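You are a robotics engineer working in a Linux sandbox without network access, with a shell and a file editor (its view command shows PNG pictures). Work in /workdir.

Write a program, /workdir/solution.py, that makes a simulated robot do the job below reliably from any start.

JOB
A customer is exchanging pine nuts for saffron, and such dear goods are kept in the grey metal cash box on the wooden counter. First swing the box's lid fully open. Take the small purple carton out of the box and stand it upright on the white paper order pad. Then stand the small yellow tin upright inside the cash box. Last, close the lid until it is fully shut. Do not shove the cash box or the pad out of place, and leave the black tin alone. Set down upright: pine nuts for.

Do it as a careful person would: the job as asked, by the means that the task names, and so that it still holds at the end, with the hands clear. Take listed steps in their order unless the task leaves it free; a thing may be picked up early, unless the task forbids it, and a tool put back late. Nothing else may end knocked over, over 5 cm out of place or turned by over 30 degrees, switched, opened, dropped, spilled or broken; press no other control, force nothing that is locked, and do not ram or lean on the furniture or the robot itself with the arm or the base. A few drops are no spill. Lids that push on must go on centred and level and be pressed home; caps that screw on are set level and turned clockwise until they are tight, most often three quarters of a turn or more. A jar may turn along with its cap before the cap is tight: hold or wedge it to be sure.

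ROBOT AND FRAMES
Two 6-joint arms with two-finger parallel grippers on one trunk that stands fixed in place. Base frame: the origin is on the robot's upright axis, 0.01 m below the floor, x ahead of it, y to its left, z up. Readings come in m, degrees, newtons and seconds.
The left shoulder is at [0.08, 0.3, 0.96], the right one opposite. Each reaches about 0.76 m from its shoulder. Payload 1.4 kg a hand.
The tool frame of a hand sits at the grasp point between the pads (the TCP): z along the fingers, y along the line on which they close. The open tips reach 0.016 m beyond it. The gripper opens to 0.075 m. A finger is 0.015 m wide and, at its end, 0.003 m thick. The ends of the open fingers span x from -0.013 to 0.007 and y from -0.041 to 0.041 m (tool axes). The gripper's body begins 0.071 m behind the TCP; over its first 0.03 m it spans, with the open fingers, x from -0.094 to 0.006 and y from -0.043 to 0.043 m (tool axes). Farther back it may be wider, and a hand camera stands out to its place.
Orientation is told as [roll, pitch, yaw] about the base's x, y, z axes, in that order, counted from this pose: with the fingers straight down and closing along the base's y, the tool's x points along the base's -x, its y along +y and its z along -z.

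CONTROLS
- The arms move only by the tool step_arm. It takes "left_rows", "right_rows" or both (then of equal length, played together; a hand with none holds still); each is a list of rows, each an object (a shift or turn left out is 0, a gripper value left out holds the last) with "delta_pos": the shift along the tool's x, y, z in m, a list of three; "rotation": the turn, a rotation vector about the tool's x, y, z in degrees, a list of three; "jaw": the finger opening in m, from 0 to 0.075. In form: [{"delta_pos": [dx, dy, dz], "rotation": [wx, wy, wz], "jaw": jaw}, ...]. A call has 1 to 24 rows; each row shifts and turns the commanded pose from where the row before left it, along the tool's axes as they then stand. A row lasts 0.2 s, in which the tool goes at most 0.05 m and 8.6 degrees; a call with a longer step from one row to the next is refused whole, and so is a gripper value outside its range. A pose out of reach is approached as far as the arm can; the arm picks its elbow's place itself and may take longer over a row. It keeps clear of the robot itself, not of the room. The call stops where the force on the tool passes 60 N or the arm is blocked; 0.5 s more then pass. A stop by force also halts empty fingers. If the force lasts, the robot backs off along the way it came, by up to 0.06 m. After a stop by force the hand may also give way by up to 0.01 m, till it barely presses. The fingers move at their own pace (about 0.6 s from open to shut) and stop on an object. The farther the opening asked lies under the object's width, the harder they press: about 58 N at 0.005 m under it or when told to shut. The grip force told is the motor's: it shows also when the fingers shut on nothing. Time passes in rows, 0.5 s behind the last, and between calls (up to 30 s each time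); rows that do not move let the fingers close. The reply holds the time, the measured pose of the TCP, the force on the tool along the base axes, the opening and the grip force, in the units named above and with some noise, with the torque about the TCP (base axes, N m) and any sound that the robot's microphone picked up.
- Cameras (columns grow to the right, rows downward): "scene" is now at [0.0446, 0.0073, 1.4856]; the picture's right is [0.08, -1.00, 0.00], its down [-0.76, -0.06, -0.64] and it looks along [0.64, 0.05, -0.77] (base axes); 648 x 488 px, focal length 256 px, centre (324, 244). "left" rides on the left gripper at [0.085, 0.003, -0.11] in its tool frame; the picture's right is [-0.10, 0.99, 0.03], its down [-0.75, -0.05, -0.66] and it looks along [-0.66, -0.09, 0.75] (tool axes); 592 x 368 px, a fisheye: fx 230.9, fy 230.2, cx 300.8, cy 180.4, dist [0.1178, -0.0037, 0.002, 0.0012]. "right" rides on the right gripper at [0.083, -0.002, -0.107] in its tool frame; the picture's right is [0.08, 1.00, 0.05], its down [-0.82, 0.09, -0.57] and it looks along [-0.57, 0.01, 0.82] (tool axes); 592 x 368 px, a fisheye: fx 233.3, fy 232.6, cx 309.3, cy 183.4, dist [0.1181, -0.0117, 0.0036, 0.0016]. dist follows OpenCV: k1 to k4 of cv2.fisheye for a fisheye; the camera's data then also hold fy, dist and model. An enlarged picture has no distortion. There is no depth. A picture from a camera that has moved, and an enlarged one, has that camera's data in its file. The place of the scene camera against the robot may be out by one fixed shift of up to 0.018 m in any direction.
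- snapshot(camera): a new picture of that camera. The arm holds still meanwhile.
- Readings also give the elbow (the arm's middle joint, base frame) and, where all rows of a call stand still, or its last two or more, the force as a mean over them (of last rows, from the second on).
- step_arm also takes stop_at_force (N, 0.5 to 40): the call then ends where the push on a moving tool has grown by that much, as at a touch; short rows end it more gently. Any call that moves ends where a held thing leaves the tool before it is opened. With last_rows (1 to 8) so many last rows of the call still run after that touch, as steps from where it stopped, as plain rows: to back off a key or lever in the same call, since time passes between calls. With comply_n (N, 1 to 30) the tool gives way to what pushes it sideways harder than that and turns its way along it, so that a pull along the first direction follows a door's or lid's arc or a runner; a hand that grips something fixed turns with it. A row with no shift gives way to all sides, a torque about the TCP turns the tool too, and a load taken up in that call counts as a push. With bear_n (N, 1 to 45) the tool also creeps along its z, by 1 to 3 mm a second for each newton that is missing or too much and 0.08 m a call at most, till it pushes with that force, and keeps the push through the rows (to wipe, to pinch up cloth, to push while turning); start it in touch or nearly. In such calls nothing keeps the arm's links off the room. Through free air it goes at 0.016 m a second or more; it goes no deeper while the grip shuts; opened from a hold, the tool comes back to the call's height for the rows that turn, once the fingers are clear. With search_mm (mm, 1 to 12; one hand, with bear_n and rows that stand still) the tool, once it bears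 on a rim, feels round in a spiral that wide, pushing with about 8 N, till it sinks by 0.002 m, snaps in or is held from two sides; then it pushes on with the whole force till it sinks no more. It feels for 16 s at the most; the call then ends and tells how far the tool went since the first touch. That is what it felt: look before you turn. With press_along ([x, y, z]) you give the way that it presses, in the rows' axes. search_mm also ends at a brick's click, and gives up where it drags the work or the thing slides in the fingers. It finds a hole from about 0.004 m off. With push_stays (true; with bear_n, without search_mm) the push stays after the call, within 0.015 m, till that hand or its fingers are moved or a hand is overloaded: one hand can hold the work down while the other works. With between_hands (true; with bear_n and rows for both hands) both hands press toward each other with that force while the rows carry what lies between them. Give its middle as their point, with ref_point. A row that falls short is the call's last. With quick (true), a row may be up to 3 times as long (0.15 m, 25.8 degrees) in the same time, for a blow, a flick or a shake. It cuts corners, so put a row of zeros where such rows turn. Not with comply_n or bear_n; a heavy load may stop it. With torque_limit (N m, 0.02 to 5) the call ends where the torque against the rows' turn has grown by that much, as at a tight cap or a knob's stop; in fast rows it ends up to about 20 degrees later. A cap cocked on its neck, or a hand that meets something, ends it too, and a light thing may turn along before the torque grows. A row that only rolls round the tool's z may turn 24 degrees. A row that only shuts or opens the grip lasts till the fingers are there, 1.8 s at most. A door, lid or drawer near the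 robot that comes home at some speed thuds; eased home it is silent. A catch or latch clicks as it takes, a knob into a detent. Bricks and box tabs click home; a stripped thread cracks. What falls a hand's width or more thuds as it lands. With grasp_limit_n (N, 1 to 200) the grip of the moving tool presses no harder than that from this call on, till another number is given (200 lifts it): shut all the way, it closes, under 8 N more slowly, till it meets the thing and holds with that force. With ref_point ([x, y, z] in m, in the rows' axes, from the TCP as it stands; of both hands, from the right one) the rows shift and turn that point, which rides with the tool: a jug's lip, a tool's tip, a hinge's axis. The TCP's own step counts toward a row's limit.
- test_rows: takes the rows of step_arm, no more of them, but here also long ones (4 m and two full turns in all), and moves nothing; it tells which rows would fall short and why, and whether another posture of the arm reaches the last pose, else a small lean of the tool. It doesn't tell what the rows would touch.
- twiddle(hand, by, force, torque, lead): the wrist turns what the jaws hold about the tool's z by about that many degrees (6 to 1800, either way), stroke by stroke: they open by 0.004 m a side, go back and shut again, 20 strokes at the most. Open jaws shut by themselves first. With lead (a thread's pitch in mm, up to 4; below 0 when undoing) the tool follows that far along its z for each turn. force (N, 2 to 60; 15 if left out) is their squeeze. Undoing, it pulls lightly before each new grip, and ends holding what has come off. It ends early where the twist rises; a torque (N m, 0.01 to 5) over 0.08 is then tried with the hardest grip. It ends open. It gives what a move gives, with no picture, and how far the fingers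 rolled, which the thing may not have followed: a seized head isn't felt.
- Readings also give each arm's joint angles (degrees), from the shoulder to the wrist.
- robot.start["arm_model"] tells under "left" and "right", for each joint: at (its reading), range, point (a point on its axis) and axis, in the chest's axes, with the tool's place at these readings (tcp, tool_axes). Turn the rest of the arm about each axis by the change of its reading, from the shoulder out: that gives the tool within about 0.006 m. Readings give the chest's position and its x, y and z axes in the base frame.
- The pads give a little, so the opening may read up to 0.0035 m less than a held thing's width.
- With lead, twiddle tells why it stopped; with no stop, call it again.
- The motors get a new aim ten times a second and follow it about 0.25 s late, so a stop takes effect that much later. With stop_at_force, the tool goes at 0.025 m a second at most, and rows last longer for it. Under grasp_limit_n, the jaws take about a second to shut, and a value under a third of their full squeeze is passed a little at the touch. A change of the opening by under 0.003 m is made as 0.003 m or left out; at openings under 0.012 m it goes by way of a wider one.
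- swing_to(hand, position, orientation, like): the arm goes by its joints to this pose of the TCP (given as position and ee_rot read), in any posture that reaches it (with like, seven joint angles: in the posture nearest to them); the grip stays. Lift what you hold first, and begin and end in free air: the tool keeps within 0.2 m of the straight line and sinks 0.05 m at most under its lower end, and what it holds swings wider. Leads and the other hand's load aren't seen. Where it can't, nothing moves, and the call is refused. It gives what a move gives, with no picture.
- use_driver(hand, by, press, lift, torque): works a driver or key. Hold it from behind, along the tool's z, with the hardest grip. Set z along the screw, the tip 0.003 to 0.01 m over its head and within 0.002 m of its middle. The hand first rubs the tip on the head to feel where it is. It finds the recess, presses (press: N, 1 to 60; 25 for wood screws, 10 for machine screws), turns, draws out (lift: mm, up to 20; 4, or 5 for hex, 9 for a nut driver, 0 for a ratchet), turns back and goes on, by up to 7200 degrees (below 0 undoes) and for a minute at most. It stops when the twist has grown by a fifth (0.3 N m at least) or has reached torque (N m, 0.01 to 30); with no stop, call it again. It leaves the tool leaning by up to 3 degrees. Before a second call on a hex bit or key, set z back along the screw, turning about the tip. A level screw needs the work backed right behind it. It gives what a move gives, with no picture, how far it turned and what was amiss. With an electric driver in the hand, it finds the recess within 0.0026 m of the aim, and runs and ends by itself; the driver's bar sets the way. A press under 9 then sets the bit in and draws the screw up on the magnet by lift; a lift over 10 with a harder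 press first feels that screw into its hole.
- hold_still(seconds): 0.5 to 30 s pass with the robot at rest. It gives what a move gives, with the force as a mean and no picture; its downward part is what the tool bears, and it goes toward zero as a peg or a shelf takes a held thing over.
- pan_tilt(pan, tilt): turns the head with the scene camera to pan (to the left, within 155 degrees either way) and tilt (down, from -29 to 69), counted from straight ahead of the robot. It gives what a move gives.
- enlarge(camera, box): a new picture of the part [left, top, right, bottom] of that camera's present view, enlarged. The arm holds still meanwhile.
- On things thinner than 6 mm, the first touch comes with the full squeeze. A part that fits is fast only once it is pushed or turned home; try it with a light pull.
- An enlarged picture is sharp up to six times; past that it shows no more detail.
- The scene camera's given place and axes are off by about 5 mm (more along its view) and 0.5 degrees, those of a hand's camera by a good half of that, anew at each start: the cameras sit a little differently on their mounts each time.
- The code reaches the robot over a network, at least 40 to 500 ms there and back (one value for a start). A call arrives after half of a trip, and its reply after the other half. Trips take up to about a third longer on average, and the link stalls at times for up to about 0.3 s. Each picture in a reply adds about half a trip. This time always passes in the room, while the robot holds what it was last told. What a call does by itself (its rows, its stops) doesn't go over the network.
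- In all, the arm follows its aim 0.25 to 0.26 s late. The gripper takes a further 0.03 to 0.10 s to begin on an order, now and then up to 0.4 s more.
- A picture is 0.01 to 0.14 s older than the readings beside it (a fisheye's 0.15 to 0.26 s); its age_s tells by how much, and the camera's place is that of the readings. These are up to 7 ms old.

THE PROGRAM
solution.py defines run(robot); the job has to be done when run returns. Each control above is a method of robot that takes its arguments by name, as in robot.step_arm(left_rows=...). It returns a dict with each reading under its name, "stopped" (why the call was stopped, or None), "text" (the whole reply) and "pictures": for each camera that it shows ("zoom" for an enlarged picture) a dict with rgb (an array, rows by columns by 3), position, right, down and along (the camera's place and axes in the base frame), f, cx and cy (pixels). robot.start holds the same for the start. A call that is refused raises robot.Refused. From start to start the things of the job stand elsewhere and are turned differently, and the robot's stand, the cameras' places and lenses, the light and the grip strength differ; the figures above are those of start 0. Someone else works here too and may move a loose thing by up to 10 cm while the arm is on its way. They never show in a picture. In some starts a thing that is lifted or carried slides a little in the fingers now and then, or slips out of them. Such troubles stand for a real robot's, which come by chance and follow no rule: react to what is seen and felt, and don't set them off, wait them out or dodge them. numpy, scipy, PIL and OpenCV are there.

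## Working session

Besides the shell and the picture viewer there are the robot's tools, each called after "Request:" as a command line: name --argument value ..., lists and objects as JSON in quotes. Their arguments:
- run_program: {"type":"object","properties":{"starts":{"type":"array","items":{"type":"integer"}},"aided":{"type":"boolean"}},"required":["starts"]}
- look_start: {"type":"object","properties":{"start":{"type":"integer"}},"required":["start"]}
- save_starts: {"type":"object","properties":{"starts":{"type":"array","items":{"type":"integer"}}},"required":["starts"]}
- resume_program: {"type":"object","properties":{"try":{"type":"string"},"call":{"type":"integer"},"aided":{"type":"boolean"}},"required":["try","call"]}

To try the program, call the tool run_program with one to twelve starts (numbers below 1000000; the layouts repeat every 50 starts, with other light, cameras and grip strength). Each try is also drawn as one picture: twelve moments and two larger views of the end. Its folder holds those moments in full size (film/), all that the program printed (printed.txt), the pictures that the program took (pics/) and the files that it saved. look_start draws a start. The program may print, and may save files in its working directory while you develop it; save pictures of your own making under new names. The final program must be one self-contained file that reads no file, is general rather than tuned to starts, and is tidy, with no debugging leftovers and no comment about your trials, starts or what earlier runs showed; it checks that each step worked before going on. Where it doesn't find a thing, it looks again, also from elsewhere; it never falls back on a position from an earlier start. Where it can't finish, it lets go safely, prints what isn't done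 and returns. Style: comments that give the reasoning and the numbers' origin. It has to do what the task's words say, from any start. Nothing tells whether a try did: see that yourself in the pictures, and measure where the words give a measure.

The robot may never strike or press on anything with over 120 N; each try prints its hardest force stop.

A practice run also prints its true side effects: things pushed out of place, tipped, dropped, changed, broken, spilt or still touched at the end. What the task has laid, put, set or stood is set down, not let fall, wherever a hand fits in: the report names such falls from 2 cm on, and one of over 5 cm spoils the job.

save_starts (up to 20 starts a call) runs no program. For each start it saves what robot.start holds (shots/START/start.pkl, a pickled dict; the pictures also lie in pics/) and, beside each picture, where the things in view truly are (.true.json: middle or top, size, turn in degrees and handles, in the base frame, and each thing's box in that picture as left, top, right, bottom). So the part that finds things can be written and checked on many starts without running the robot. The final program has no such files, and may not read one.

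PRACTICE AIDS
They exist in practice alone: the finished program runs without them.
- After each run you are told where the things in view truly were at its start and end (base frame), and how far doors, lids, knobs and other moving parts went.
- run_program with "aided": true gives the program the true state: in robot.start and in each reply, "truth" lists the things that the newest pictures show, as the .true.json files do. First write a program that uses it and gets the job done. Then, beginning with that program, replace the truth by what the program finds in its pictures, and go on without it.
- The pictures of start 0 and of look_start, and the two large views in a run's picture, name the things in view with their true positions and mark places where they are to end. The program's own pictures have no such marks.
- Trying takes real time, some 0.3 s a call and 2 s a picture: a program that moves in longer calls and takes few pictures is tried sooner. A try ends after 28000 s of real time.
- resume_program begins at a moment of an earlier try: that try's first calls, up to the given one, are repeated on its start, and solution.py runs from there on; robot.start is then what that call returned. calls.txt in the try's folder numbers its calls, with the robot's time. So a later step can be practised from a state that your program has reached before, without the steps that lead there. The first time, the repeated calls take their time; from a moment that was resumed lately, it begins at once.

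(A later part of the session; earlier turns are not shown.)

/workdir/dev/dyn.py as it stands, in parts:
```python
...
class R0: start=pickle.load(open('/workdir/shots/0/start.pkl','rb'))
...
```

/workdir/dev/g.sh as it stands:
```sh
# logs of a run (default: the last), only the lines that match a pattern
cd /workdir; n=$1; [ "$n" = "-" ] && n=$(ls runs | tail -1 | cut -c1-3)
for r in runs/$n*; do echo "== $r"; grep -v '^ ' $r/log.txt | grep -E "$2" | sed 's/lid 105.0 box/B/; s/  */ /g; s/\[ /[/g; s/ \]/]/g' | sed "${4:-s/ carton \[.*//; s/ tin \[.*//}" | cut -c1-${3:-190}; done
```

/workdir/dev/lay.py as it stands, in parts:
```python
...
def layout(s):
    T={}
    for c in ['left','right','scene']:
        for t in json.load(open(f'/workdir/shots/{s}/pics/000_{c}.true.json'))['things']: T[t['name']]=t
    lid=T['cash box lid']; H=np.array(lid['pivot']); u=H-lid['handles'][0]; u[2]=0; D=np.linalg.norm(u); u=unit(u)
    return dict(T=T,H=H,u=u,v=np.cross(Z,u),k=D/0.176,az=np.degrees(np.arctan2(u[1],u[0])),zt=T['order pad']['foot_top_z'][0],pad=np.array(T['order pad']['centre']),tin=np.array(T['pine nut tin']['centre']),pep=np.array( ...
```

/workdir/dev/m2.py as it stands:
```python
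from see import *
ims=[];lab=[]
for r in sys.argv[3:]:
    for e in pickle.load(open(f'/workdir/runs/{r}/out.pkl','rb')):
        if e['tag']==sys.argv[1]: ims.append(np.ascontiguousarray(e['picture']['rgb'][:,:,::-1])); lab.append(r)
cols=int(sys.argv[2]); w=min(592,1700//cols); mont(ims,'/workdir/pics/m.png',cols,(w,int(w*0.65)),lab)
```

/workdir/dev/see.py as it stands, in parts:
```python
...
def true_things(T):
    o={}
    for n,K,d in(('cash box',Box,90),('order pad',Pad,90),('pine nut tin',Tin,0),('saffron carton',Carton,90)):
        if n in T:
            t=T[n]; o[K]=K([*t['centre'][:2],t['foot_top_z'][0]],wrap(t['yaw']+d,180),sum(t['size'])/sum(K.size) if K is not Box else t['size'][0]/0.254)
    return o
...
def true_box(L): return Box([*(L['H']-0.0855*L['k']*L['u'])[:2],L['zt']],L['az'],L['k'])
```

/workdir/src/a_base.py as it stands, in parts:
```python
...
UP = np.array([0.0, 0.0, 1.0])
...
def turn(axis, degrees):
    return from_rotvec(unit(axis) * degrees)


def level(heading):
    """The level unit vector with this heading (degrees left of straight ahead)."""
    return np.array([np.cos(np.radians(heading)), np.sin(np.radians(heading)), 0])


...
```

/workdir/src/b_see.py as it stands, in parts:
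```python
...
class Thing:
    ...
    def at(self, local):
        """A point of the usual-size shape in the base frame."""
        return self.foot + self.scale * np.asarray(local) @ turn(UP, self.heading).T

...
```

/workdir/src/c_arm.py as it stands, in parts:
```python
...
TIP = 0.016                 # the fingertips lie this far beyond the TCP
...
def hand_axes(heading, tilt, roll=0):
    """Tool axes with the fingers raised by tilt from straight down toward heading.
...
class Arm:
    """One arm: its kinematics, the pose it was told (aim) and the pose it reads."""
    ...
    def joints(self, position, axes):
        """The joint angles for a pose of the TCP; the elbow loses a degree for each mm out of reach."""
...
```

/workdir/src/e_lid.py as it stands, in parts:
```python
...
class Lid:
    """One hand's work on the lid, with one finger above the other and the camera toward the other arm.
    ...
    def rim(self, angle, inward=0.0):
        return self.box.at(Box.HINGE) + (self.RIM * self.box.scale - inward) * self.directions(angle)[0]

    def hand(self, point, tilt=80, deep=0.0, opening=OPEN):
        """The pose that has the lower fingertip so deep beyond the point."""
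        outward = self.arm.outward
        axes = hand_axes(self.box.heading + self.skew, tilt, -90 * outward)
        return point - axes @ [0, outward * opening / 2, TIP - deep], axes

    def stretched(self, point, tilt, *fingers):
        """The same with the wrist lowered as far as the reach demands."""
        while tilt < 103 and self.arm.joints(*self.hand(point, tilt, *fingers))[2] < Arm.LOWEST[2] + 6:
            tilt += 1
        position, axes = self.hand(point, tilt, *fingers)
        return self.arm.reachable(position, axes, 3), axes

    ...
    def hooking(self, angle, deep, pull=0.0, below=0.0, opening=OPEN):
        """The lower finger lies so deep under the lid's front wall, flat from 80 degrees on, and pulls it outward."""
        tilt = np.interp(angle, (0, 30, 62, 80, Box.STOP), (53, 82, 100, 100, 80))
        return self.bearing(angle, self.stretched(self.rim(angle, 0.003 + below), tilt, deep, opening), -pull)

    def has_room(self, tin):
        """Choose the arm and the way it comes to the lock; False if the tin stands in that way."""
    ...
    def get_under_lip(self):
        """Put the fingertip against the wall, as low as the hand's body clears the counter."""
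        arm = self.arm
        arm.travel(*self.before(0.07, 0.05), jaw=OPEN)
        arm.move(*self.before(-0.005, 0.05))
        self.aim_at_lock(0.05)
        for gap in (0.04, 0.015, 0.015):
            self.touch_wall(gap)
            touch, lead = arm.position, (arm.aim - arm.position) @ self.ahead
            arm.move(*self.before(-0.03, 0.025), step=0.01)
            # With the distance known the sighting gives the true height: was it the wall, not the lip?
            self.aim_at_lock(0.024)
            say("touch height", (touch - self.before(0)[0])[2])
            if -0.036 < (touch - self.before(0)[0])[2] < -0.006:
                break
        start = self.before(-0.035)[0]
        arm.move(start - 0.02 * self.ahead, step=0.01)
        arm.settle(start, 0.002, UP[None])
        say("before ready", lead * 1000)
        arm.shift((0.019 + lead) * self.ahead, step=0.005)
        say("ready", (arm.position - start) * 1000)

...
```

Request:
run_program --starts '[7,57,62]' --aided true

```text
start 7: the program ran to its end; ended at 115 s after 126 calls; force stops 0; side effects: cash box lid is still touched; picture: runs/056_start7/film.png
truly, at the start (base frame, m): cash box lid middle [0.581, 0.03, 0.965], turned to -0.0 degrees (shut 0.0, open 105.0); saffron carton middle [0.565, 0.028, 0.926], turned 95.0 degrees; order pad middle [0.631, -0.208, 0.896], turned 97.0 degrees; pine nut tin middle [0.529, -0.283, 0.921], turned -80.0 degrees; pepper tin middle [0.439, -0.346, 0.921], turned 68.0 degrees; cash box middle [0.584, 0.03, 0.917], turned -85.0 degrees; cash register void key middle [0.671, -0.401, 1.061], slid to -0.0 (shut 0.0, open 0.004); cash register drawer release key middle [0.672, -0.453, 1.061], slid to -0.0 (shut 0.0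, open 0.004)
truly, at the end (base frame, m): cash box lid middle [0.567, 0.045, 0.965], turned to 0.1 degrees (shut 0.0, open 105.0); order pad middle [0.631, -0.208, 0.896], turned 97.0 degrees; pine nut tin middle [0.529, -0.283, 0.921], turned -80.0 degrees; cash box middle [0.569, 0.045, 0.917], turned -97.0 degrees; pepper tin middle [0.439, -0.346, 0.921], turned 68.0 degrees
truly, parts that move: cash box lid turns from 0 (shut) to 105 (open) degrees: -0 at the start, -0 to 0.1 on the way, 0.1 at the end; cash register void key slides from 0 (shut) to 4 (open) mm: -0 at the start, -0 to -0 on the way, -0 at the end; cash register drawer release key slides from 0 (shut) to 4 (open) mm: -0 at the start, -0 to -0 on the way, -0 at the end; cash register bag key slides from 0 (shut) to 4 (open) mm: -0 at the start, -0 to -0 on the way, -0 at the end; cash register total key slides from 0 (shut) to 4 (open) mm: -0 at the start, -0 to -0 on the way, -0 at the end; cash register juice key slides from 0 (shut) to 4 (open) mm: -0 at the start, -0 to -0 on the way, -0 at the end; cash register granita key slides from 0 (shut) to 4 (open) mm: -0 at the start, -0 to -0 on the way, -0 at the end; cash register wine key slides from 0 (shut) to 4 (open) mm: -0 at the start, -0 to -0 on the way, -0 at the end
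RES L 24 lid 0.1 box -15,15 y-12 t0 0.0079

start 57: the program ran to its end; ended at 127 s after 147 calls; force stops 0; side effects: cash box is still touched; cash box lid is still touched; picture: runs/056_start57/film.png
truly, at the start (base frame, m): cash box lid middle [0.581, 0.03, 0.965], turned to -0.0 degrees (shut 0.0, open 105.0); saffron carton middle [0.565, 0.028, 0.926], turned 95.0 degrees; order pad middle [0.631, -0.208, 0.896], turned 97.0 degrees; pine nut tin middle [0.529, -0.283, 0.921], turned -80.0 degrees; pepper tin middle [0.439, -0.346, 0.921], turned 68.0 degrees; cash box middle [0.584, 0.03, 0.917], turned -85.0 degrees; cash register void key middle [0.671, -0.401, 1.061], slid to -0.0 (shut 0.0, open 0.004); cash register drawer release key middle [0.672, -0.453, 1.061], slid to -0.0 (shut 0.0, open 0.004)
truly, at the end (base frame, m): cash box lid middle [0.584, 0.031, 0.965], turned to 0.1 degrees (shut 0.0, open 105.0); saffron carton middle [0.567, 0.029, 0.926], turned 94.0 degrees; order pad middle [0.631, -0.208, 0.896], turned 97.0 degrees; pine nut tin middle [0.529, -0.283, 0.921], turned -80.0 degrees; cash box middle [0.586, 0.031, 0.917], turned -86.0 degrees; pepper tin middle [0.439, -0.346, 0.921], turned 68.0 degrees
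truly, parts that move: cash box lid turns from 0 (shut) to 105 (open) degrees: -0 at the start, -0 to 0.1 on the way, 0.1 at the end; cash register void key slides from 0 (shut) to 4 (open) mm: -0 at the start, -0 to -0 on the way, -0 at the end; cash register drawer release key slides from 0 (shut) to 4 (open) mm: -0 at the start, -0 to -0 on the way, -0 at the end; cash register bag key slides from 0 (shut) to 4 (open) mm: -0 at the start, -0 to -0 on the way, -0 at the end; cash register total key slides from 0 (shut) to 4 (open) mm: -0 at the start, -0 to -0 on the way, -0 at the end; cash register juice key slides from 0 (shut) to 4 (open) mm: -0 at the start, -0 to -0 on the way, -0 at the end; cash register granita key slides from 0 (shut) to 4 (open) mm: -0 at the start, -0 to -0 on the way, -0 at the end; cash register wine key slides from 0 (shut) to 4 (open) mm: -0 at the start, -0 to -0 on the way, -0 at the end
RES L 24 lid 0.1 box 2,1 y-1 t0 0.008

start 62: the program ran to its end; ended at 95 s after 109 calls; force stops 0; side effects: cash box is still touched; cash box lid is still touched; picture: runs/056_start62/film.png
truly, at the start (base frame, m): cash box lid middle [0.562, -0.016, 0.975], turned to -0.0 degrees (shut 0.0, open 105.0); saffron carton middle [0.545, -0.014, 0.936], turned 82.0 degrees; order pad middle [0.547, -0.308, 0.906], turned 96.0 degrees; pine nut tin middle [0.412, -0.235, 0.931], turned 105.0 degrees; pepper tin middle [0.395, -0.377, 0.931], turned 99.0 degrees; cash register drawer release key middle [0.6, -0.515, 1.07], slid to -0.0 (shut 0.0, open 0.004); cash register void key middle [0.605, -0.463, 1.07], slid to -0.0 (shut 0.0, open 0.004); cash register total key middle [0.589, -0.618, 1.07], slid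 to -0.0 (shut 0.0, open 0.004); cash register drawer middle [0.598, -0.613, 0.936], slid to 0.0 (shut 0.0, open 0.24); cash register juice key middle [0.65, -0.52, 1.07], slid to -0.0 (shut 0.0, open 0.004); cash register bag key middle [0.655, -0.468, 1.07], slid to -0.0 (shut 0.0, open 0.004); cash register chestnuts key middle [0.644, -0.572, 1.07], slid to -0.0 (shut 0.0, open 0.004); cash box middle [0.564, -0.017, 0.927], turned -98.0 degrees; cash register parsley key middle [0.639, -0.624, 1.07], slid to -0.0 (shut 0.0, open 0.004)
truly, at the end (base frame, m): cash box lid middle [0.568, -0.018, 0.982], turned to 5.0 degrees (shut 0.0, open 105.0); saffron carton middle [0.549, -0.015, 0.936], turned 81.0 degrees; order pad middle [0.547, -0.308, 0.906], turned 96.0 degrees; pine nut tin middle [0.412, -0.235, 0.931], turned 105.0 degrees; cash box middle [0.568, -0.018, 0.927], turned -99.0 degrees; pepper tin middle [0.395, -0.377, 0.931], turned 99.0 degrees
truly, parts that move: cash box lid turns from 0 (shut) to 105 (open) degrees: -0 at the start, -0 to 5 on the way, 5 at the end; cash register drawer release key slides from 0 (shut) to 4 (open) mm: -0 at the start, -0 to -0 on the way, -0 at the end; cash register void key slides from 0 (shut) to 4 (open) mm: -0 at the start, -0 to -0 on the way, -0 at the end; cash register total key slides from 0 (shut) to 4 (open) mm: -0 at the start, -0 to -0 on the way, -0 at the end; cash register drawer slides from 0 (shut) to 240 (open) mm: 0 at the start, 0 to 0 on the way, 0 at the end; cash register juice key slides from 0 (shut) to 4 (open) mm: -0 at the start, -0 to -0 on the way, -0 at the end; cash register bag key slides from 0 (shut) to 4 (open) mm: -0 at the start, -0 to -0 on the way, -0 at the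 end; cash register chestnuts key slides from 0 (shut) to 4 (open) mm: -0 at the start, -0 to -0 on the way, -0 at the end
RES L 13 lid 5.0 box 4,-1 y-1 t0 0.0075
```

```bash
cd /workdir && sh dev/g.sh - ' (lip|P 16|L|D|!!|range) ' 130; cd dev; python m2.py A 3 056_start7 056_start57 056_start62
```

```text
== runs/056_start57
#106 at lip [-3.8 -0.9 -1.1] || lid -0.0 box 1,0 y0 t0
#107 lip 0.008 [-3.5 -0.2 0.1] [46. 27.2 126.3 -56.1 -36. 94.4] || lid 0.0 box 2,1 y-1 t0
#125 P 16 [-4.9 -3.6 -5.4] [-5. 9.1 2.9] 0.0079 || lid 0.0 box 3,1 y-1 t0
#126 D 11.2 [-6.9 -3. -9.2] || lid 0.0 box 2,1 y-1 t0
#130 L 4 [-6.9 -3. -9.2] [-4.6 8.9 4.3] 0.0079 F [-1.3 12.3 4.1] M [-0. 0.2 0.5] || lid 0.1 box 2,1 y-1 t0
#131 L 6 [-6.9 -3. -9.2] [-4.6 8.9 4.3] 0.0079 F [-1.3 12.3 6.1] M [0. 0.3 0.5] || lid 0.1 box 2,1 y-1 t0
#132 L 8 [-6.9 -3. -9.2] [-4.6 8.9 4.3] 0.0079 F [-1.3 12.3 8.] M [0.1 0.5 0.5] || lid 0.1 box 2,1 y-1 t0
#133 L 9 [-6.9 -3. -9.2] [-4.6 8.9 4.3] 0.0079 F [-1.3 12.3 9.] M [0.1 0.5 0.5] || lid 0.1 box 2,1 y-1 t0
#134 L 10 [-6.9 -3. -9.2] [-4.6 8.9 4.3] 0.0078 F [-1.3 12.3 10.] M [0.1 0.6 0.5] || lid 0.1 box 2,1 y-1 t0
#135 L 11 [-6.9 -3. -9.2] [-4.6 8.9 4.3] 0.0079 F [-1.3 12.3 11.1] M [0.1 0.7 0.5] || lid 0.1 box 2,1 y-1 t0
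#136 L 12 [-6.9 -3. -9.2] [-4.6 8.9 4.3] 0.008 F [-1.3 12.3 12.1] M [0.2 0.8 0.5] || lid 0.1 box 2,1 y-1 t0
#137 L 13 [-6.9 -3. -9.2] [-4.6 8.9 4.3] 0.008 F [-1.3 12.3 13.1] M [0.2 0.8 0.5] || lid 0.1 box 2,1 y-1 t0
#138 L 14 [-6.9 -3. -9.2] [-4.7 8.9 4.2] 0.008 F [-1.2 12.4 14.2] M [0.2 0.9 0.5] || lid 0.1 box 2,1 y-1 t0
#139 L 15 [-6.9 -3. -9.2] [-4.7 8.9 4.2] 0.008 F [-1.2 12.4 15.2] M [0.2 1. 0.5] || lid 0.1 box 2,1 y-1 t0
#140 L 16 [-6.9 -3. -9.2] [-4.7 8.9 4.2] 0.008 F [-1.2 12.4 16.2] M [0.2 1.1 0.5] || lid 0.1 box 2,1 y-1 t0
#141 L 17 [-6.9 -3. -9.2] [-4.7 8.9 4.2] 0.008 F [-1.2 12.4 17.2] M [0.3 1.1 0.5] || lid 0.1 box 2,1 y-1 t0
#142 L 18 [-6.9 -3. -9.2] [-4.7 8.9 4.2] 0.008 F [-1.2 12.4 18.1] M [0.3 1.2 0.5] || lid 0.1 box 2,1 y-1 t0
#143 L 19 [-6.9 -3. -9.2] [-4.7 8.9 4.2] 0.008 F [-1.2 12.4 19.1] M [0.3 1.3 0.5] || lid 0.1 box 2,1 y-1 t0
#144 L 20 [-6.9 -3. -9.2] [-4.7 8.9 4.2] 0.008 F [-1.2 12.4 20.1] M [0.3 1.4 0.5] || lid 0.1 box 2,1 y-1 t0
#145 L 22 [-6.9 -3. -9.2] [-4.7 8.9 4.2] 0.008 F [-1.2 12.4 22.1] M [0.4 1.5 0.5] || lid 0.1 box 2,1 y-1 t0
#146 L 24 [-6.9 -3. -9.2] [-4.7 8.9 4.2] 0.008 F [-1.1 12.5 24.5] M [0.4 1.9 0.5] || lid 0.1 box 2,1 y-1 t0
== runs/056_start62
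#77 at lip [-2.4 -0.4 6.] || lid -0.0 box 5,-1 y0 t0
#78 lip 0.0078 [-2.8 -0.2 2.3] [47.2 29.1 128. -57.8 -49.4 97.1] || lid 0.0 box 5,-1 y0 t0
#96 P 16 [-4.4 -4.8 0.1] [-3.6 7.1 2.7] 0.0075 || lid 0.0 box 5,-1 y0 t0
#97 D 11.2 [-7.1 -4.7 -3.6] || lid 0.1 box 5,-1 y0 t0
#101 L 4 [-7. -4.7 -3.6] [-3.3 6.7 3.9] 0.0078 F [3.5 14.8 5.2] M [-0. 0.7 0.1] || lid 0.1 box 5,-1 y0 t0
#102 L 6 [-7. -4.7 -3.6] [-3.1 6.4 4.7] 0.0078 F [3.7 15.3 7.1] M [0. 0.9 0.] || lid 0.1 box 5,-1 y0 t0
#103 L 8 [-7. -4.7 -3.6] [-3. 6.1 5.5] 0.0075 F [3.9 15.5 9.] M [0.1 1. 0.] || lid 0.1 box 5,-1 y0 t0
#104 L 9 [-7. -4.7 -3.6] [-2.9 6. 5.9] 0.0075 F [3.9 15.7 9.6] M [0.2 0.9 -0.] || lid 0.2 box 5,-1 y0 t0
#105 L 10 [-7. -4.7 -3.6] [-2.7 5.9 6.3] 0.0075 F [3.7 15.4 11.] M [0.2 1.1 0.] || lid 0.2 box 5,-1 y0 t0
#106 L 11 [-7. -4.7 -3.6] [-2.6 5.8 6.7] 0.0075 F [3.8 15.5 11.6] M [0.2 1. 0.] || lid 0.2 box 5,-1 y0 t0
#107 L 12 [-7. -4.7 -3.6] [-2.4 5.8 7.5] 0.0075 F [3.7 15.6 12.6] M [0.3 1.1 -0.] || lid 0.4 box 5,-1 y-1 t0
#108 L 13 [-7. -4.7 -3.6] [-2.4 6.5 20.4] 0.0075 F [5.8 17.6 10.6] M [0.5 0.6 -0.3] || lid 5.0 box 4,-1 y-1 t0
== runs/056_start7
#85 at lip [-3.6 -0.3 4.6] || lid -0.0 box 4,0 y0 t0
#86 lip 0.0082 [-3.5 0.3 -1.9] [46.2 27.5 124.8 -54.8 -36.6 94.5] || lid 0.1 box 5,1 y-1 t0
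#104 P 16 [-4.9 -4. -3.9] [-5. 8.9 2.6] 0.008 || lid 0.1 box 6,0 y-1 t0
#105 D 11.2 [-44.8 -29. -31.9] || lid 0.0 box -15,15 y-11 t0
#109 L 4 [-44.8 -29. -31.9] [-22.6 35.4 4.3] 0.008 F [-0.4 10.2 4.5] M [-0.1 0.3 -0.1] || lid 0.1 box -15,15 y-12 t0
#110 L 6 [-44.8 -29. -31.9] [-22.6 35.4 4.] 0.008 F [-0.5 10.1 6.3] M [-0. 0.4 -0.1] || lid 0.1 box -15,15 y-12 t0
#111 L 8 [-44.8 -29. -31.9] [-22.6 35.4 4.] 0.008 F [-0.5 10.1 8.3] M [0. 0.5 -0.1] || lid 0.1 box -15,15 y-12 t0
#112 L 9 [-44.8 -29. -31.9] [-22.6 35.4 4.1] 0.008 F [-0.5 10.2 9.2] M [0. 0.6 -0.1] || lid 0.1 box -15,15 y-12 t0
#113 L 10 [-44.8 -29. -31.9] [-22.6 35.4 4.1] 0.008 F [-0.5 10.2 10.2] M [0. 0.7 -0.1] || lid 0.1 box -15,15 y-12 t0
#114 L 11 [-44.8 -29. -31.9] [-22.6 35.4 4.1] 0.0079 F [-0.6 10.5 11.1] M [0.1 0.7 -0.2] || lid 0.1 box -15,15 y-12 t0
#115 L 12 [-44.8 -29. -31.9] [-22.6 35.4 4.1] 0.0079 F [-0.6 10.5 12.1] M [0.1 0.8 -0.2] || lid 0.1 box -15,15 y-12 t0
#116 L 13 [-44.8 -29. -31.9] [-22.6 35.4 4.1] 0.0079 F [-0.6 10.5 13.1] M [0.1 0.9 -0.2] || lid 0.1 box -15,15 y-12 t0
#117 L 14 [-44.8 -29. -31.9] [-22.6 35.4 4.1] 0.0079 F [-0.6 10.5 14.1] M [0.1 0.9 -0.2] || lid 0.1 box -15,15 y-12 t0
#118 L 15 [-44.8 -29. -31.9] [-22.6 35.4 4.1] 0.0079 F [-0.6 10.5 15.6] M [0. 1.2 -0.2] || lid 0.1 box -15,15 y-12 t0
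#119 L 16 [-44.8 -29. -31.9] [-22.6 35.4 4.1] 0.0079 F [-0.6 10.5 16.6] M [0.1 1.2 -0.2] || lid 0.1 box -15,15 y-12 t0
#120 L 17 [-44.8 -29. -31.9] [-22.6 35.4 4.1] 0.0079 F [-0.6 10.5 17.6] M [0.1 1.3 -0.2] || lid 0.1 box -15,15 y-12 t0
#121 L 18 [-44.8 -29. -31.9] [-22.6 35.4 4.1] 0.0079 F [-0.6 10.5 18.6] M [0.1 1.4 -0.2] || lid 0.1 box -15,15 y-12 t0
#122 L 19 [-44.8 -29. -31.9] [-22.6 35.4 4.1] 0.0079 F [-0.6 10.5 19.6] M [0.1 1.5 -0.2] || lid 0.1 box -15,15 y-12 t0
#123 L 20 [-44.8 -29. -31.9] [-22.6 35.4 4.1] 0.0079 F [-0.6 10.5 20.6] M [0.1 1.5 -0.2] || lid 0.1 box -15,15 y-12 t0
#124 L 22 [-44.8 -29. -31.9] [-22.6 35.4 4.1] 0.0079 F [-0.6 10.5 22.5] M [0.1 1.7 -0.2] || lid 0.1 box -15,15 y-12 t0
#125 L 24 [-44.8 -29. -31.9] [-22.6 35.4 4.1] 0.0079 F [-0.6 10.5 24.5] M [0.2 1.8 -0.2] || lid 0.1 box -15,15 y-12 t0
```

View /workdir/pics/m.png

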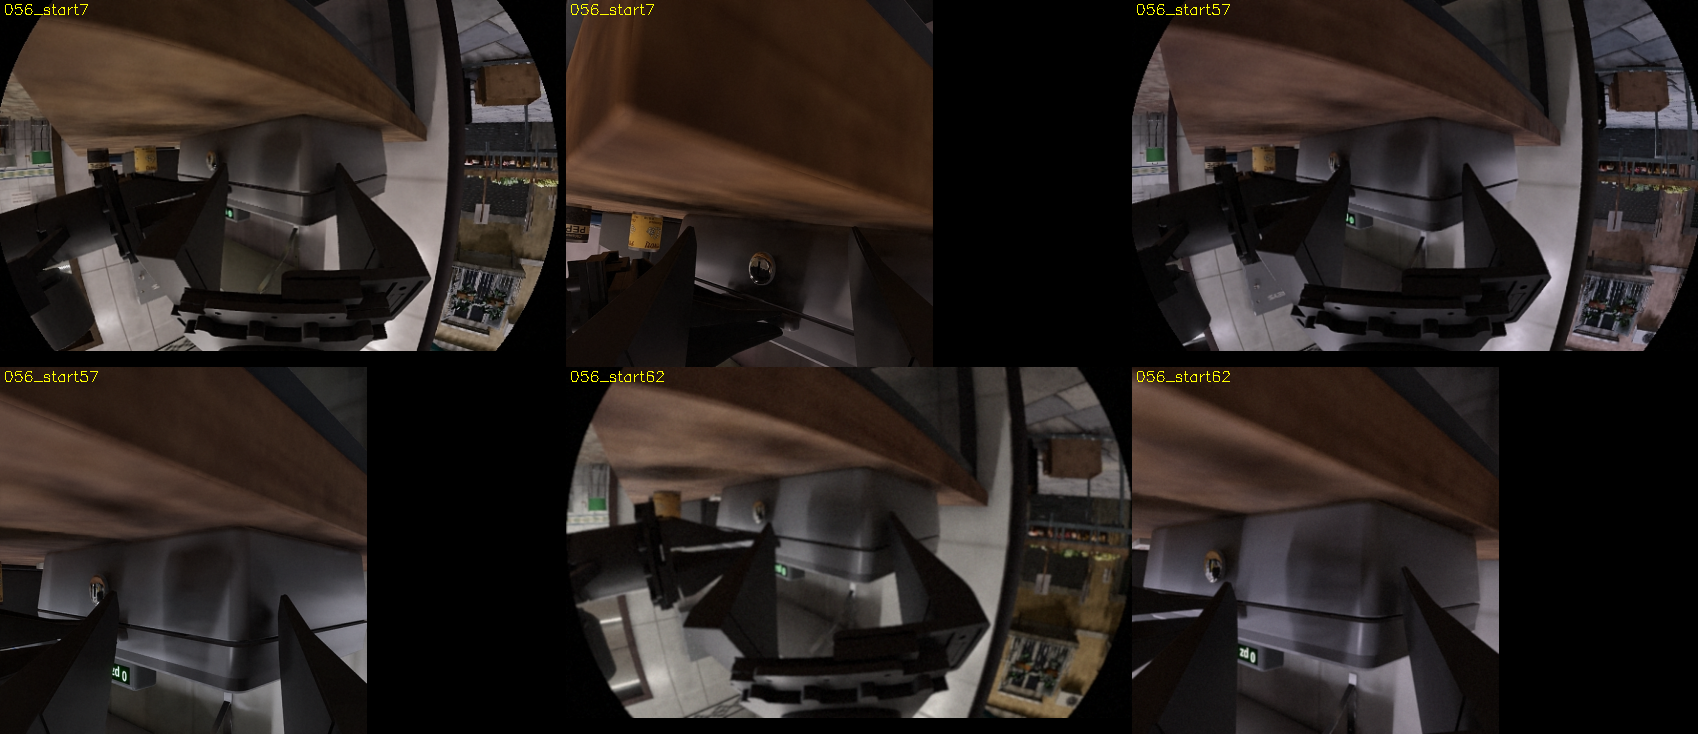

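```bash
cd /workdir && sed -n '129,133p' runs/056_start57/calls.txt | cut -c1-300; for s in 57 59 60 64 65 66 79; do echo "== $s"; grep -E 'FLICK|!!|touch height| ready' runs/052_start$s/log.txt | sed 's/ || .*//; s/touch height/h/; s/before ready/lead/; s/None//; s/  */ /g; s/^#[0-9]* //' | tr '\n' ' ' | sed 's/ h /\nh /g' | cut -c1-150 | head -5; echo; done; cat dev/dyn.py
```

```text
129 111.0 s enlarge
130 112.9 s step_arm
131 113.8 s step_arm
132 114.6 s step_arm
133 115.4 s step_arm
== 57
h -0.01365 lead 6.341 ready [ 2.4 -1.5 -2.3] FLICK 0.125 10 [ -5.7 0.3 -26.9]
h -0.01237 lead 5.643 ready [ 2.3 -2.4 -0.3] FLICK 0.137 11 [-1. -0. 9.2]
h -0.01279 lead 5.065 ready [ 2. -3.6 -1.2] FLICK 0.148 12 [-0.9 -1.7 2.2]
h -0.00633 lead 6.087 ready [ 2.7 1.5 -0. ] FLICK 0.148 12 [-1.9 -0.8 12. ]
h -0.00751 lead 4.674 ready [2.1 2.3 0.6] FLICK 0.148 12 [-1.9 0.2 10.8]

== 59
h -0.01771 lead 7.483 ready [ 1.723 0.203 -0.305] FLICK 0.125 10 [-6. 1. -3.3]
h -0.01911 lead 8.19 ready [ 1.091 -0.531 1.188] FLICK 0.137 11 [-1.5 -3.8 8.5]
h -0.01718 lead 7.253 ready [ 1.7 0.2 -2.4] FLICK 0.148 12 [-2. -2.8 -3.4]
h -0.01757 lead 9.882 ready [ 0.1 -1. 11.4] FLICK 0.148 12 [-3.6 -3.7 3.7] 

== 60
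h -0.01831 lead 4.842 ready [0.4 0.8 6.9] FLICK 0.125 10 [-3.6 -0.4 12.4]
h -0.016 lead 7.474 ready [1.3 0.1 3. ] FLICK 0.137 11 [-5.7 -2.9 12. ]
h -0.01758 lead 7.513 ready [1.2 0.9 4. ] FLICK 0.148 12 [-2.6 -1.9 7.8]
h -0.01565 lead 7.555 ready [0.4 0.7 5.9] FLICK 0.148 12 [-7.1 -0.6 12. ]
h -0.01175 lead 8.401 ready [ 0.059 1.615 -0.254] FLICK 0.148 12 [-3.4 -1. -9.1]

== 64
h -0.01742 lead 4.733 ready [ 1.3 -0.8 3.5] FLICK 0.125 10 [-11.9 -0.2 -51.8]
h -0.01664 lead 7.692 ready [ 1.975 -0.831 -0.341] FLICK 0.137 11 [ -9.6 1.5 -36.4]
h -0.01622 lead 6.809 ready [ 1.046 -0.915 0.081] FLICK 0.148 12 [ -9.9 1.9 -27.4]
h -0.01575 lead 8.311 ready [ 1.827 -0.877 0.745] FLICK 0.148 12 [-0.7 0.5 7.2]
h -0.01402 lead 9.086 ready [ 2.4 -1.3 -1.1] FLICK 0.148 12 [-1.719 0.835 0.467] 

== 65
h -0.02095 lead 7.16 ready [ 1.7 0.7 -5.4] FLICK 0.125 10 [ -7.3 0.8 -26.8]
h -0.01861 lead 7.204 ready [ 1.7 2. -4.8] FLICK 0.137 11 [-5.1 -1.3 2. ]
h -0.02204 lead 7.458 ready [ 1.3 3.1 -1.8] FLICK 0.148 12 [-0.8 -3.5 -1.8]
h -0.02213 lead 7.841 ready [ 1.1 5.5 -3. ] FLICK 0.148 12 [-4.8 1.6 5.1]
h -0.01813 lead 8.58 ready [ 1.6 6.4 -4.9] FLICK 0.148 12 [-5.6 2.7 4.4]

== 66
h -0.02813 lead 8.841 ready [ 0.3 -1.9 8.3] FLICK 0.125 10 [-3.4 -3.7 7.9]
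h -0.02896 lead 8.302 ready [-0.4 -1.2 8.5] FLICK 0.137 11 [-6.1 -2.9 -2.6] !! ['heard: click'] 

== 79
h -0.02164 lead 5.054 ready [1.1 0.9 3.5] FLICK 0.125 10 [ -8.3 -1.1 -40.2]
h -0.02244 lead 5.366 ready [0.9 1.1 2.5] FLICK 0.137 11 [ -6.7 -1.1 -44.7]
h -0.02112 lead 5.431 ready [0.6 2.3 3.3] FLICK 0.148 12 [ 1.3 -2.2 -4.2]
h -0.02012 lead 4.301 ready [0.3 2.8 3.7] FLICK 0.148 12 [ 0.6 -2.1 -4.1]
h -0.02174 lead 4.949 ready [0.3 4.7 3.1] FLICK 0.148 12 [ -6.2 -2. -54.1] 

# rough model of the arm's own lag (PD joints, point masses), to see how the fingertip strays in a quick move
from see import *
exec(open('/workdir/src/c_arm.py').read()+open('/workdir/src/e_lid.py').read())
class R0: start=pickle.load(open('/workdir/shots/0/start.pkl','rb'))
def chain(arm,q):
    out, across = level(q[0]), level(q[0] + 90)
    upper, fore, link = (turn(across, a) @ UP for a in np.cumsum(q[1:4]) - [0, arm.KINK, 0])
    sq=np.cross(across,link); p,ax=arm.pose(q)
    s=arm.base+arm.SHOULDER*out; e=s+arm.UPPER*upper; w=e+arm.FORE*fore; w2=w+arm.WRIST*link
    O=[arm.base,s,e,w,w2,w2]; A=[UP,across,across,across,-sq,ax[:,2]]
    M=[((s+e)/2,1.47,2),((e+w)/2,0.98,3),(w+0.06*link,0.47,4),(w2+0.04*ax[:,2],0.4,5),(w2+0.09*ax[:,2]+0.02*ax[:,0],0.7,6)]
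    def J(P,n=6): return np.array([np.cross(A[i],P-O[i])*(i<n) for i in range(6)]).T
    H=np.diag([.032]*3+[.004]*3)+sum(m*J(P,n).T@J(P,n) for P,m,n in M)
    return p,ax,H,J
def fly(arm,start,poses,sign,T=0.9,kd=np.array([5,5,5,1.5,1.5,1.5]),load=None):
    P=[start]
    for p,a in poses:
        p0,a0=P[-1]; P+=[((p0+p)/2,a0@from_rotvec(rotvec(a0.T@a)/2)),(p,a)]
    Q=np.radians([arm.joints(*x) for x in P]); q=Q[0].copy(); v=np.zeros(6); dt=0.004; tr=[]
    for t in np.arange(0,T,dt):
        qc=np.array([np.interp(t,np.arange(len(Q))*0.1,Q[:,i]) for i in range(6)])
        p,ax,H,J=chain(arm,np.degrees(q)); tip=p+TIP*ax[:,2]-sign*OPEN/2*ax[:,1]; tr.append(tip)
        tau=arm.STIFFNESS*(qc-q)
        if load is not None and tip[2]>load: tau=tau+J(tip).T@(-2.2*UP)
        v=np.linalg.solve(H+dt*np.diag(kd),H@v+dt*tau); q=q+dt*v
    return np.array(tr)
if __name__=='__main__':
  arm=Arm(R0,'left')
  for s in (0,3):
    box=true_things(layout(s)['T'])[Box]; ahead=level(box.heading); left=level(box.heading+90)
    for roll,tilt,skew,d,lean,pitch,hold in ((-90,80,-5,.09,.04,0,15),(-90,80,-5,.13,.04,0,15),(90,75,0,.149,.04,0,17),(90,75,0,.149,.12,0,25),(90,75,0,.149,.04,0,35),(90,75,0,.149,.1,0,38),(90,75,0,.149,.16,0,20),(90,75,0,.12,.08,0,20),(90,75,0,.11,.1,15,22),(90,75,0,.149,.15,15,30)):
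        lid=Lid(box,arm,box.heading+skew,roll); st=lid.hand(lid.rim(0)-0.035*UP,tilt)
        top=(st[0]+d*unit(UP+lean*ahead),turn(left,pitch)@st[1]); h=lid.bearing(hold,lid.hand(lid.rim(hold),tilt-pitch/2),1.5)
        tr=fly(arm,st,[top,h],np.sign(st[1][2,1]),load=lid.rim(0)[2])-box.at(HINGE)
        z=tr[:,2]; r=np.where(z>0,np.hypot(tr@ahead,z),-tr@ahead)-RIM*box.scale; n=z.argmax(); f=lambda a,zz:np.interp(zz,z[:n+1],a[:n+1],right=np.nan)
        zs=[0,.02,.04,.06,.08,.1]
        print(s,roll,tilt,d,lean,pitch,hold,'out',np.round(f(r,zs)*1000),f'max {r.max()*1000:.0f} min {r.min()*1000:.0f} side {(tr@left).min()*1000:.0f} {(tr@left).max()*1000:.0f} v {f(np.gradient(z)/.004,0):.2f} top {z.max():.3f}')
```

```bash
cd /workdir/dev && cat > t28.py <<'E'
from dyn import *
import dyn
dyn.say=lambda *a:None
A=[Arm(R0,'left'),Arm(R0,'right')]; o=[]
for s in range(50):
    L=layout(s); T=true_things(L['T']); box=true_box(L); lid=Lid(A,None,box); r=lid.has_room(T[Tin]); a=lid.arm
    loc=lambda p:np.round(100*((np.array(p)-box.foot)@turn(UP,box.heading))[:2]).astype(int)
    lid.arm,lid.skew=A[1],15; t=90+np.degrees(np.arcsin(lid.hooking(105,.03)[1][2,2])); sh=(lid.hand(lid.rim(105),103,0.03)[0]-lid.stretched(lid.rim(105),80,0.03)[0])@lid.ahead
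    q=[]
    for sk in (15,30):
        bx=hand_axes(box.heading+sk,84,90); pb=lid.rim(0)+0.006*UP+0.02*level(box.heading+90)-TIP*bx[:,2]; q.append(np.round(A[1].joints(pb,bx)[[0,2,3,4]]).astype(int))
    ax=hand_axes(box.heading-45,60); qa=np.round(A[0].joints(box.at((-0.075,0.118,0.045)),ax)[[2,3,4,5]]).astype(int)
    o.append((box.foot[1]-0.004*box.heading,f"{s} {box.foot[0]:.2f} {box.foot[1]:.2f} h{box.heading:.0f} {a.side[0]} t{t:.0f}/{max(sh,0)*1000:.0f} B{q[1]} A{qa} tin{loc(T[Tin].foot)} blk{loc(L['T']['pepper tin']['centre']) if 'pepper tin' in L['T'] else ''}"))
import re
for _,l in sorted(o): print(re.sub(r' +',' ',l).replace('[ ','['))
E
python t28.py
```

```text
27 0.51 -0.08 h4 r t80/0 B[20 154 -71 14] A[122 -10 -5 3] tin[-15 -8] blk[-20 -37]
43 0.62 -0.04 h6 r t92/0 B[19 127 -63 17] A[106 -9 -13 8] tin[-8 -19] blk[-20 -36]
38 0.53 0.00 h15 r t81/0 B[26 143 -68 18] A[136 -13 -1 1] tin[-17 -10] blk[-24 -32]
14 0.56 -0.04 h5 r t82/0 B[25 142 -67 9] A[123 -10 -14 8] tin[-9 -22] blk[-20 -33]
33 0.56 0.04 h21 r t94/0 B[26 127 -59 24] A[130 -11 0 0] tin[-21 -9] blk[-29 -31]
6 0.51 0.05 h21 r t81/0 B[31 138 -64 20] A[141 -9 3 -2] tin[-20 -21] blk[-24 -31]
34 0.54 -0.00 h8 r t81/0 B[30 142 -67 7] A[131 -11 -13 8] tin[-9 -26] blk[-18 -37]
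49 0.55 0.02 h12 r t84/0 B[30 136 -65 12] A[132 -12 -10 6] tin[-15 -19] blk[-20 -35]
23 0.56 -0.03 h-4 l t81/0 B[32 140 -69 -6] A[117 -7 -26 16] tin[-15 -13] blk[-14 -39]
39 0.54 0.01 h7 r t81/0 B[33 139 -67 4] A[131 -11 -15 9] tin[-15 -17] blk[-19 -36]
25 0.57 0.03 h6 r t84/0 B[33 132 -65 3] A[125 -11 -20 12] tin[-16 -23] blk[-20 -36]
20 0.58 0.02 h2 l t96/0 B[34 130 -60 -2] A[117 -4 -26 16] tin[-19 -25] blk[-18 -37]
7 0.59 0.03 h5 r t89/0 B[32 126 -63 3] A[119 -10 -23 14] tin[-8 -31] blk[-18 -36]
8 0.54 0.05 h9 r t90/0 B[36 134 -63 3] A[132 -8 -19 11] tin[-12 -26] blk[-23 -36]
16 0.55 -0.02 h-7 l t81/0 B[38 138 -65 -15] A[115 -2 -31 21] tin[-4 -19] blk[-9 -38]
28 0.56 0.04 h6 l t87/0 B[35 131 -63 1] A[126 -9 -22 13] tin[-14 -12] blk[-19 -36]
12 0.57 -0.02 h-9 l t81/0 B[37 135 -64 -15] A[109 -1 -33 22] tin[-12 -24] blk[-12 -38]
1 0.53 0.05 h6 r t84/0 B[40 136 -65 -4] A[134 -9 -23 14] tin[-16 -25] blk[-15 -36]
37 0.50 0.06 h9 r t81/0 B[42 140 -67 -4] A[141 -9 -18 11] tin[-5 -21] blk[-19 -38]
13 0.55 0.10 h17 r t104/6 B[36 123 -58 12] A[136 -10 -14 8] tin[-21 -24] blk[-22 -33]
5 0.46 0.09 h14 r t81/0 B[47 144 -71 -4] A[153 -7 -13 8] tin[-15 -22] blk[-18 -36]
48 0.53 0.03 h-1 l t80/0 B[42 138 -68 -12] A[129 -9 -28 18] tin[-16 -25] blk[-13 -39]
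9 0.57 -0.01 h-12 l t83/0 B[40 133 -61 -21] A[105 6 -38 27] tin[-16 -17] blk[-11 -41]
22 0.57 0.09 h11 l t101/0 B[37 120 -59 4] A[129 -10 -22 13] tin[-16 -14] blk[-18 -38]
35 0.52 0.05 h-2 l t80/0 B[46 136 -67 -18] A[131 -7 -32 21] tin[-16 -22] blk[-14 -38]
41 0.50 -0.00 h-14 l t80/0 B[49 140 -64 -34] A[118 3 -39 28] tin[0 -20] blk[0 -42]
19 0.57 0.12 h14 l t104/19 B[38 116 -55 6] A[130 -8 -22 13] tin[-16 -3] blk[-24 -32]
29 0.67 0.10 h8 l t104/101 B[33 97 -46 5] A[104 -1 -29 19] tin[-16 -6] blk[-23 -35]
17 0.60 0.07 h0 l t104/18 B[40 116 -56 -10] A[112 -1 -35 24] tin[-7 -30] blk[-19 -38]
24 0.54 0.07 h-1 l t81/0 B[46 127 -61 -17] A[125 -3 -35 24] tin[-4 -17] blk[-14 -37]
46 0.60 0.07 h-3 l t104/7 B[41 118 -58 -14] A[111 1 -38 27] tin[-1 -17] blk[-11 -39]
10 0.56 0.04 h-10 l t84/0 B[47 127 -60 -27] A[113 6 -43 33] tin[-11 -24] blk[-10 -39]
45 0.55 0.01 h-20 l t80/0 B[48 128 -58 -38] A[99 16 -48 39] tin[-10 -18] blk[-4 -39]
32 0.58 0.01 h-18 l t84/0 B[45 122 -58 -32] A[94 15 -47 38] tin[-9 -19] blk[-6 -41]
18 0.59 0.09 h0 l t104/8 B[42 115 -54 -12] A[114 1 -36 25] tin[-18 -23] blk[-15 -40]
21 0.60 0.10 h1 l t104/20 B[41 111 -55 -10] A[113 -1 -37 25] tin[-14 -8] blk[-14 -39]
0 0.51 0.06 h-8 l t80/0 B[52 131 -59 -30] A[123 6 -42 32] tin[2 -20] blk[-2 -39]
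40 0.54 0.06 h-13 l t80/0 B[52 125 -58 -35] A[114 11 -47 38] tin[-4 -24] blk[-4 -40]
36 0.57 0.11 h-2 l t100/0 B[46 115 -55 -18] A[117 3 -40 29] tin[-16 -20] blk[-13 -39]
42 0.56 0.13 h3 l t104/2 B[47 115 -55 -13] A[125 -2 -37 26] tin[-3 -18] blk[-12 -39]
3 0.51 0.12 h1 l t82/0 B[53 124 -60 -22] A[134 -1 -40 29] tin[-8 -24] blk[-13 -39]
15 0.49 0.12 h-1 l t82/0 B[56 125 -59 -26] A[134 4 -43 32] tin[-6 -25] blk[-8 -39]
31 0.58 0.08 h-13 l t98/0 B[49 111 -50 -32] A[98 19 -49 41] tin[-3 -28] blk[-4 -40]
26 0.58 0.15 h-2 l t104/22 B[49 102 -51 -21] A[111 6 -45 35] tin[-11 -28] blk[-8 -40]
4 0.66 0.17 h0 l t104/107 B[44 82 -37 -14] A[90 17 -45 36] tin[-17 -29] blk[-17 -36]
44 0.65 0.17 h-6 l t104/80 B[46 76 -36 -23] A[79 26 -50 43] tin[-14 -11] blk[-9 -41]
11 0.63 0.18 h-6 l t104/71 B[50 83 -38 -26] A[88 26 -51 46] tin[-3 -22] blk[-7 -40]
30 0.55 0.13 h-21 l t86/0 B[58 100 -45 -48] A[92 36 -57 61] tin[0 -22] blk[0 -41]
47 0.59 0.12 h-23 l t104/1 B[54 91 -42 -46] A[74 42 -57 61] tin[-14 -11] blk[-2 -41]
2 0.61 0.17 h-13 l t104/49 B[53 85 -38 -36] A[82 37 -55 56] tin[-13 -30] blk[-9 -40]
```

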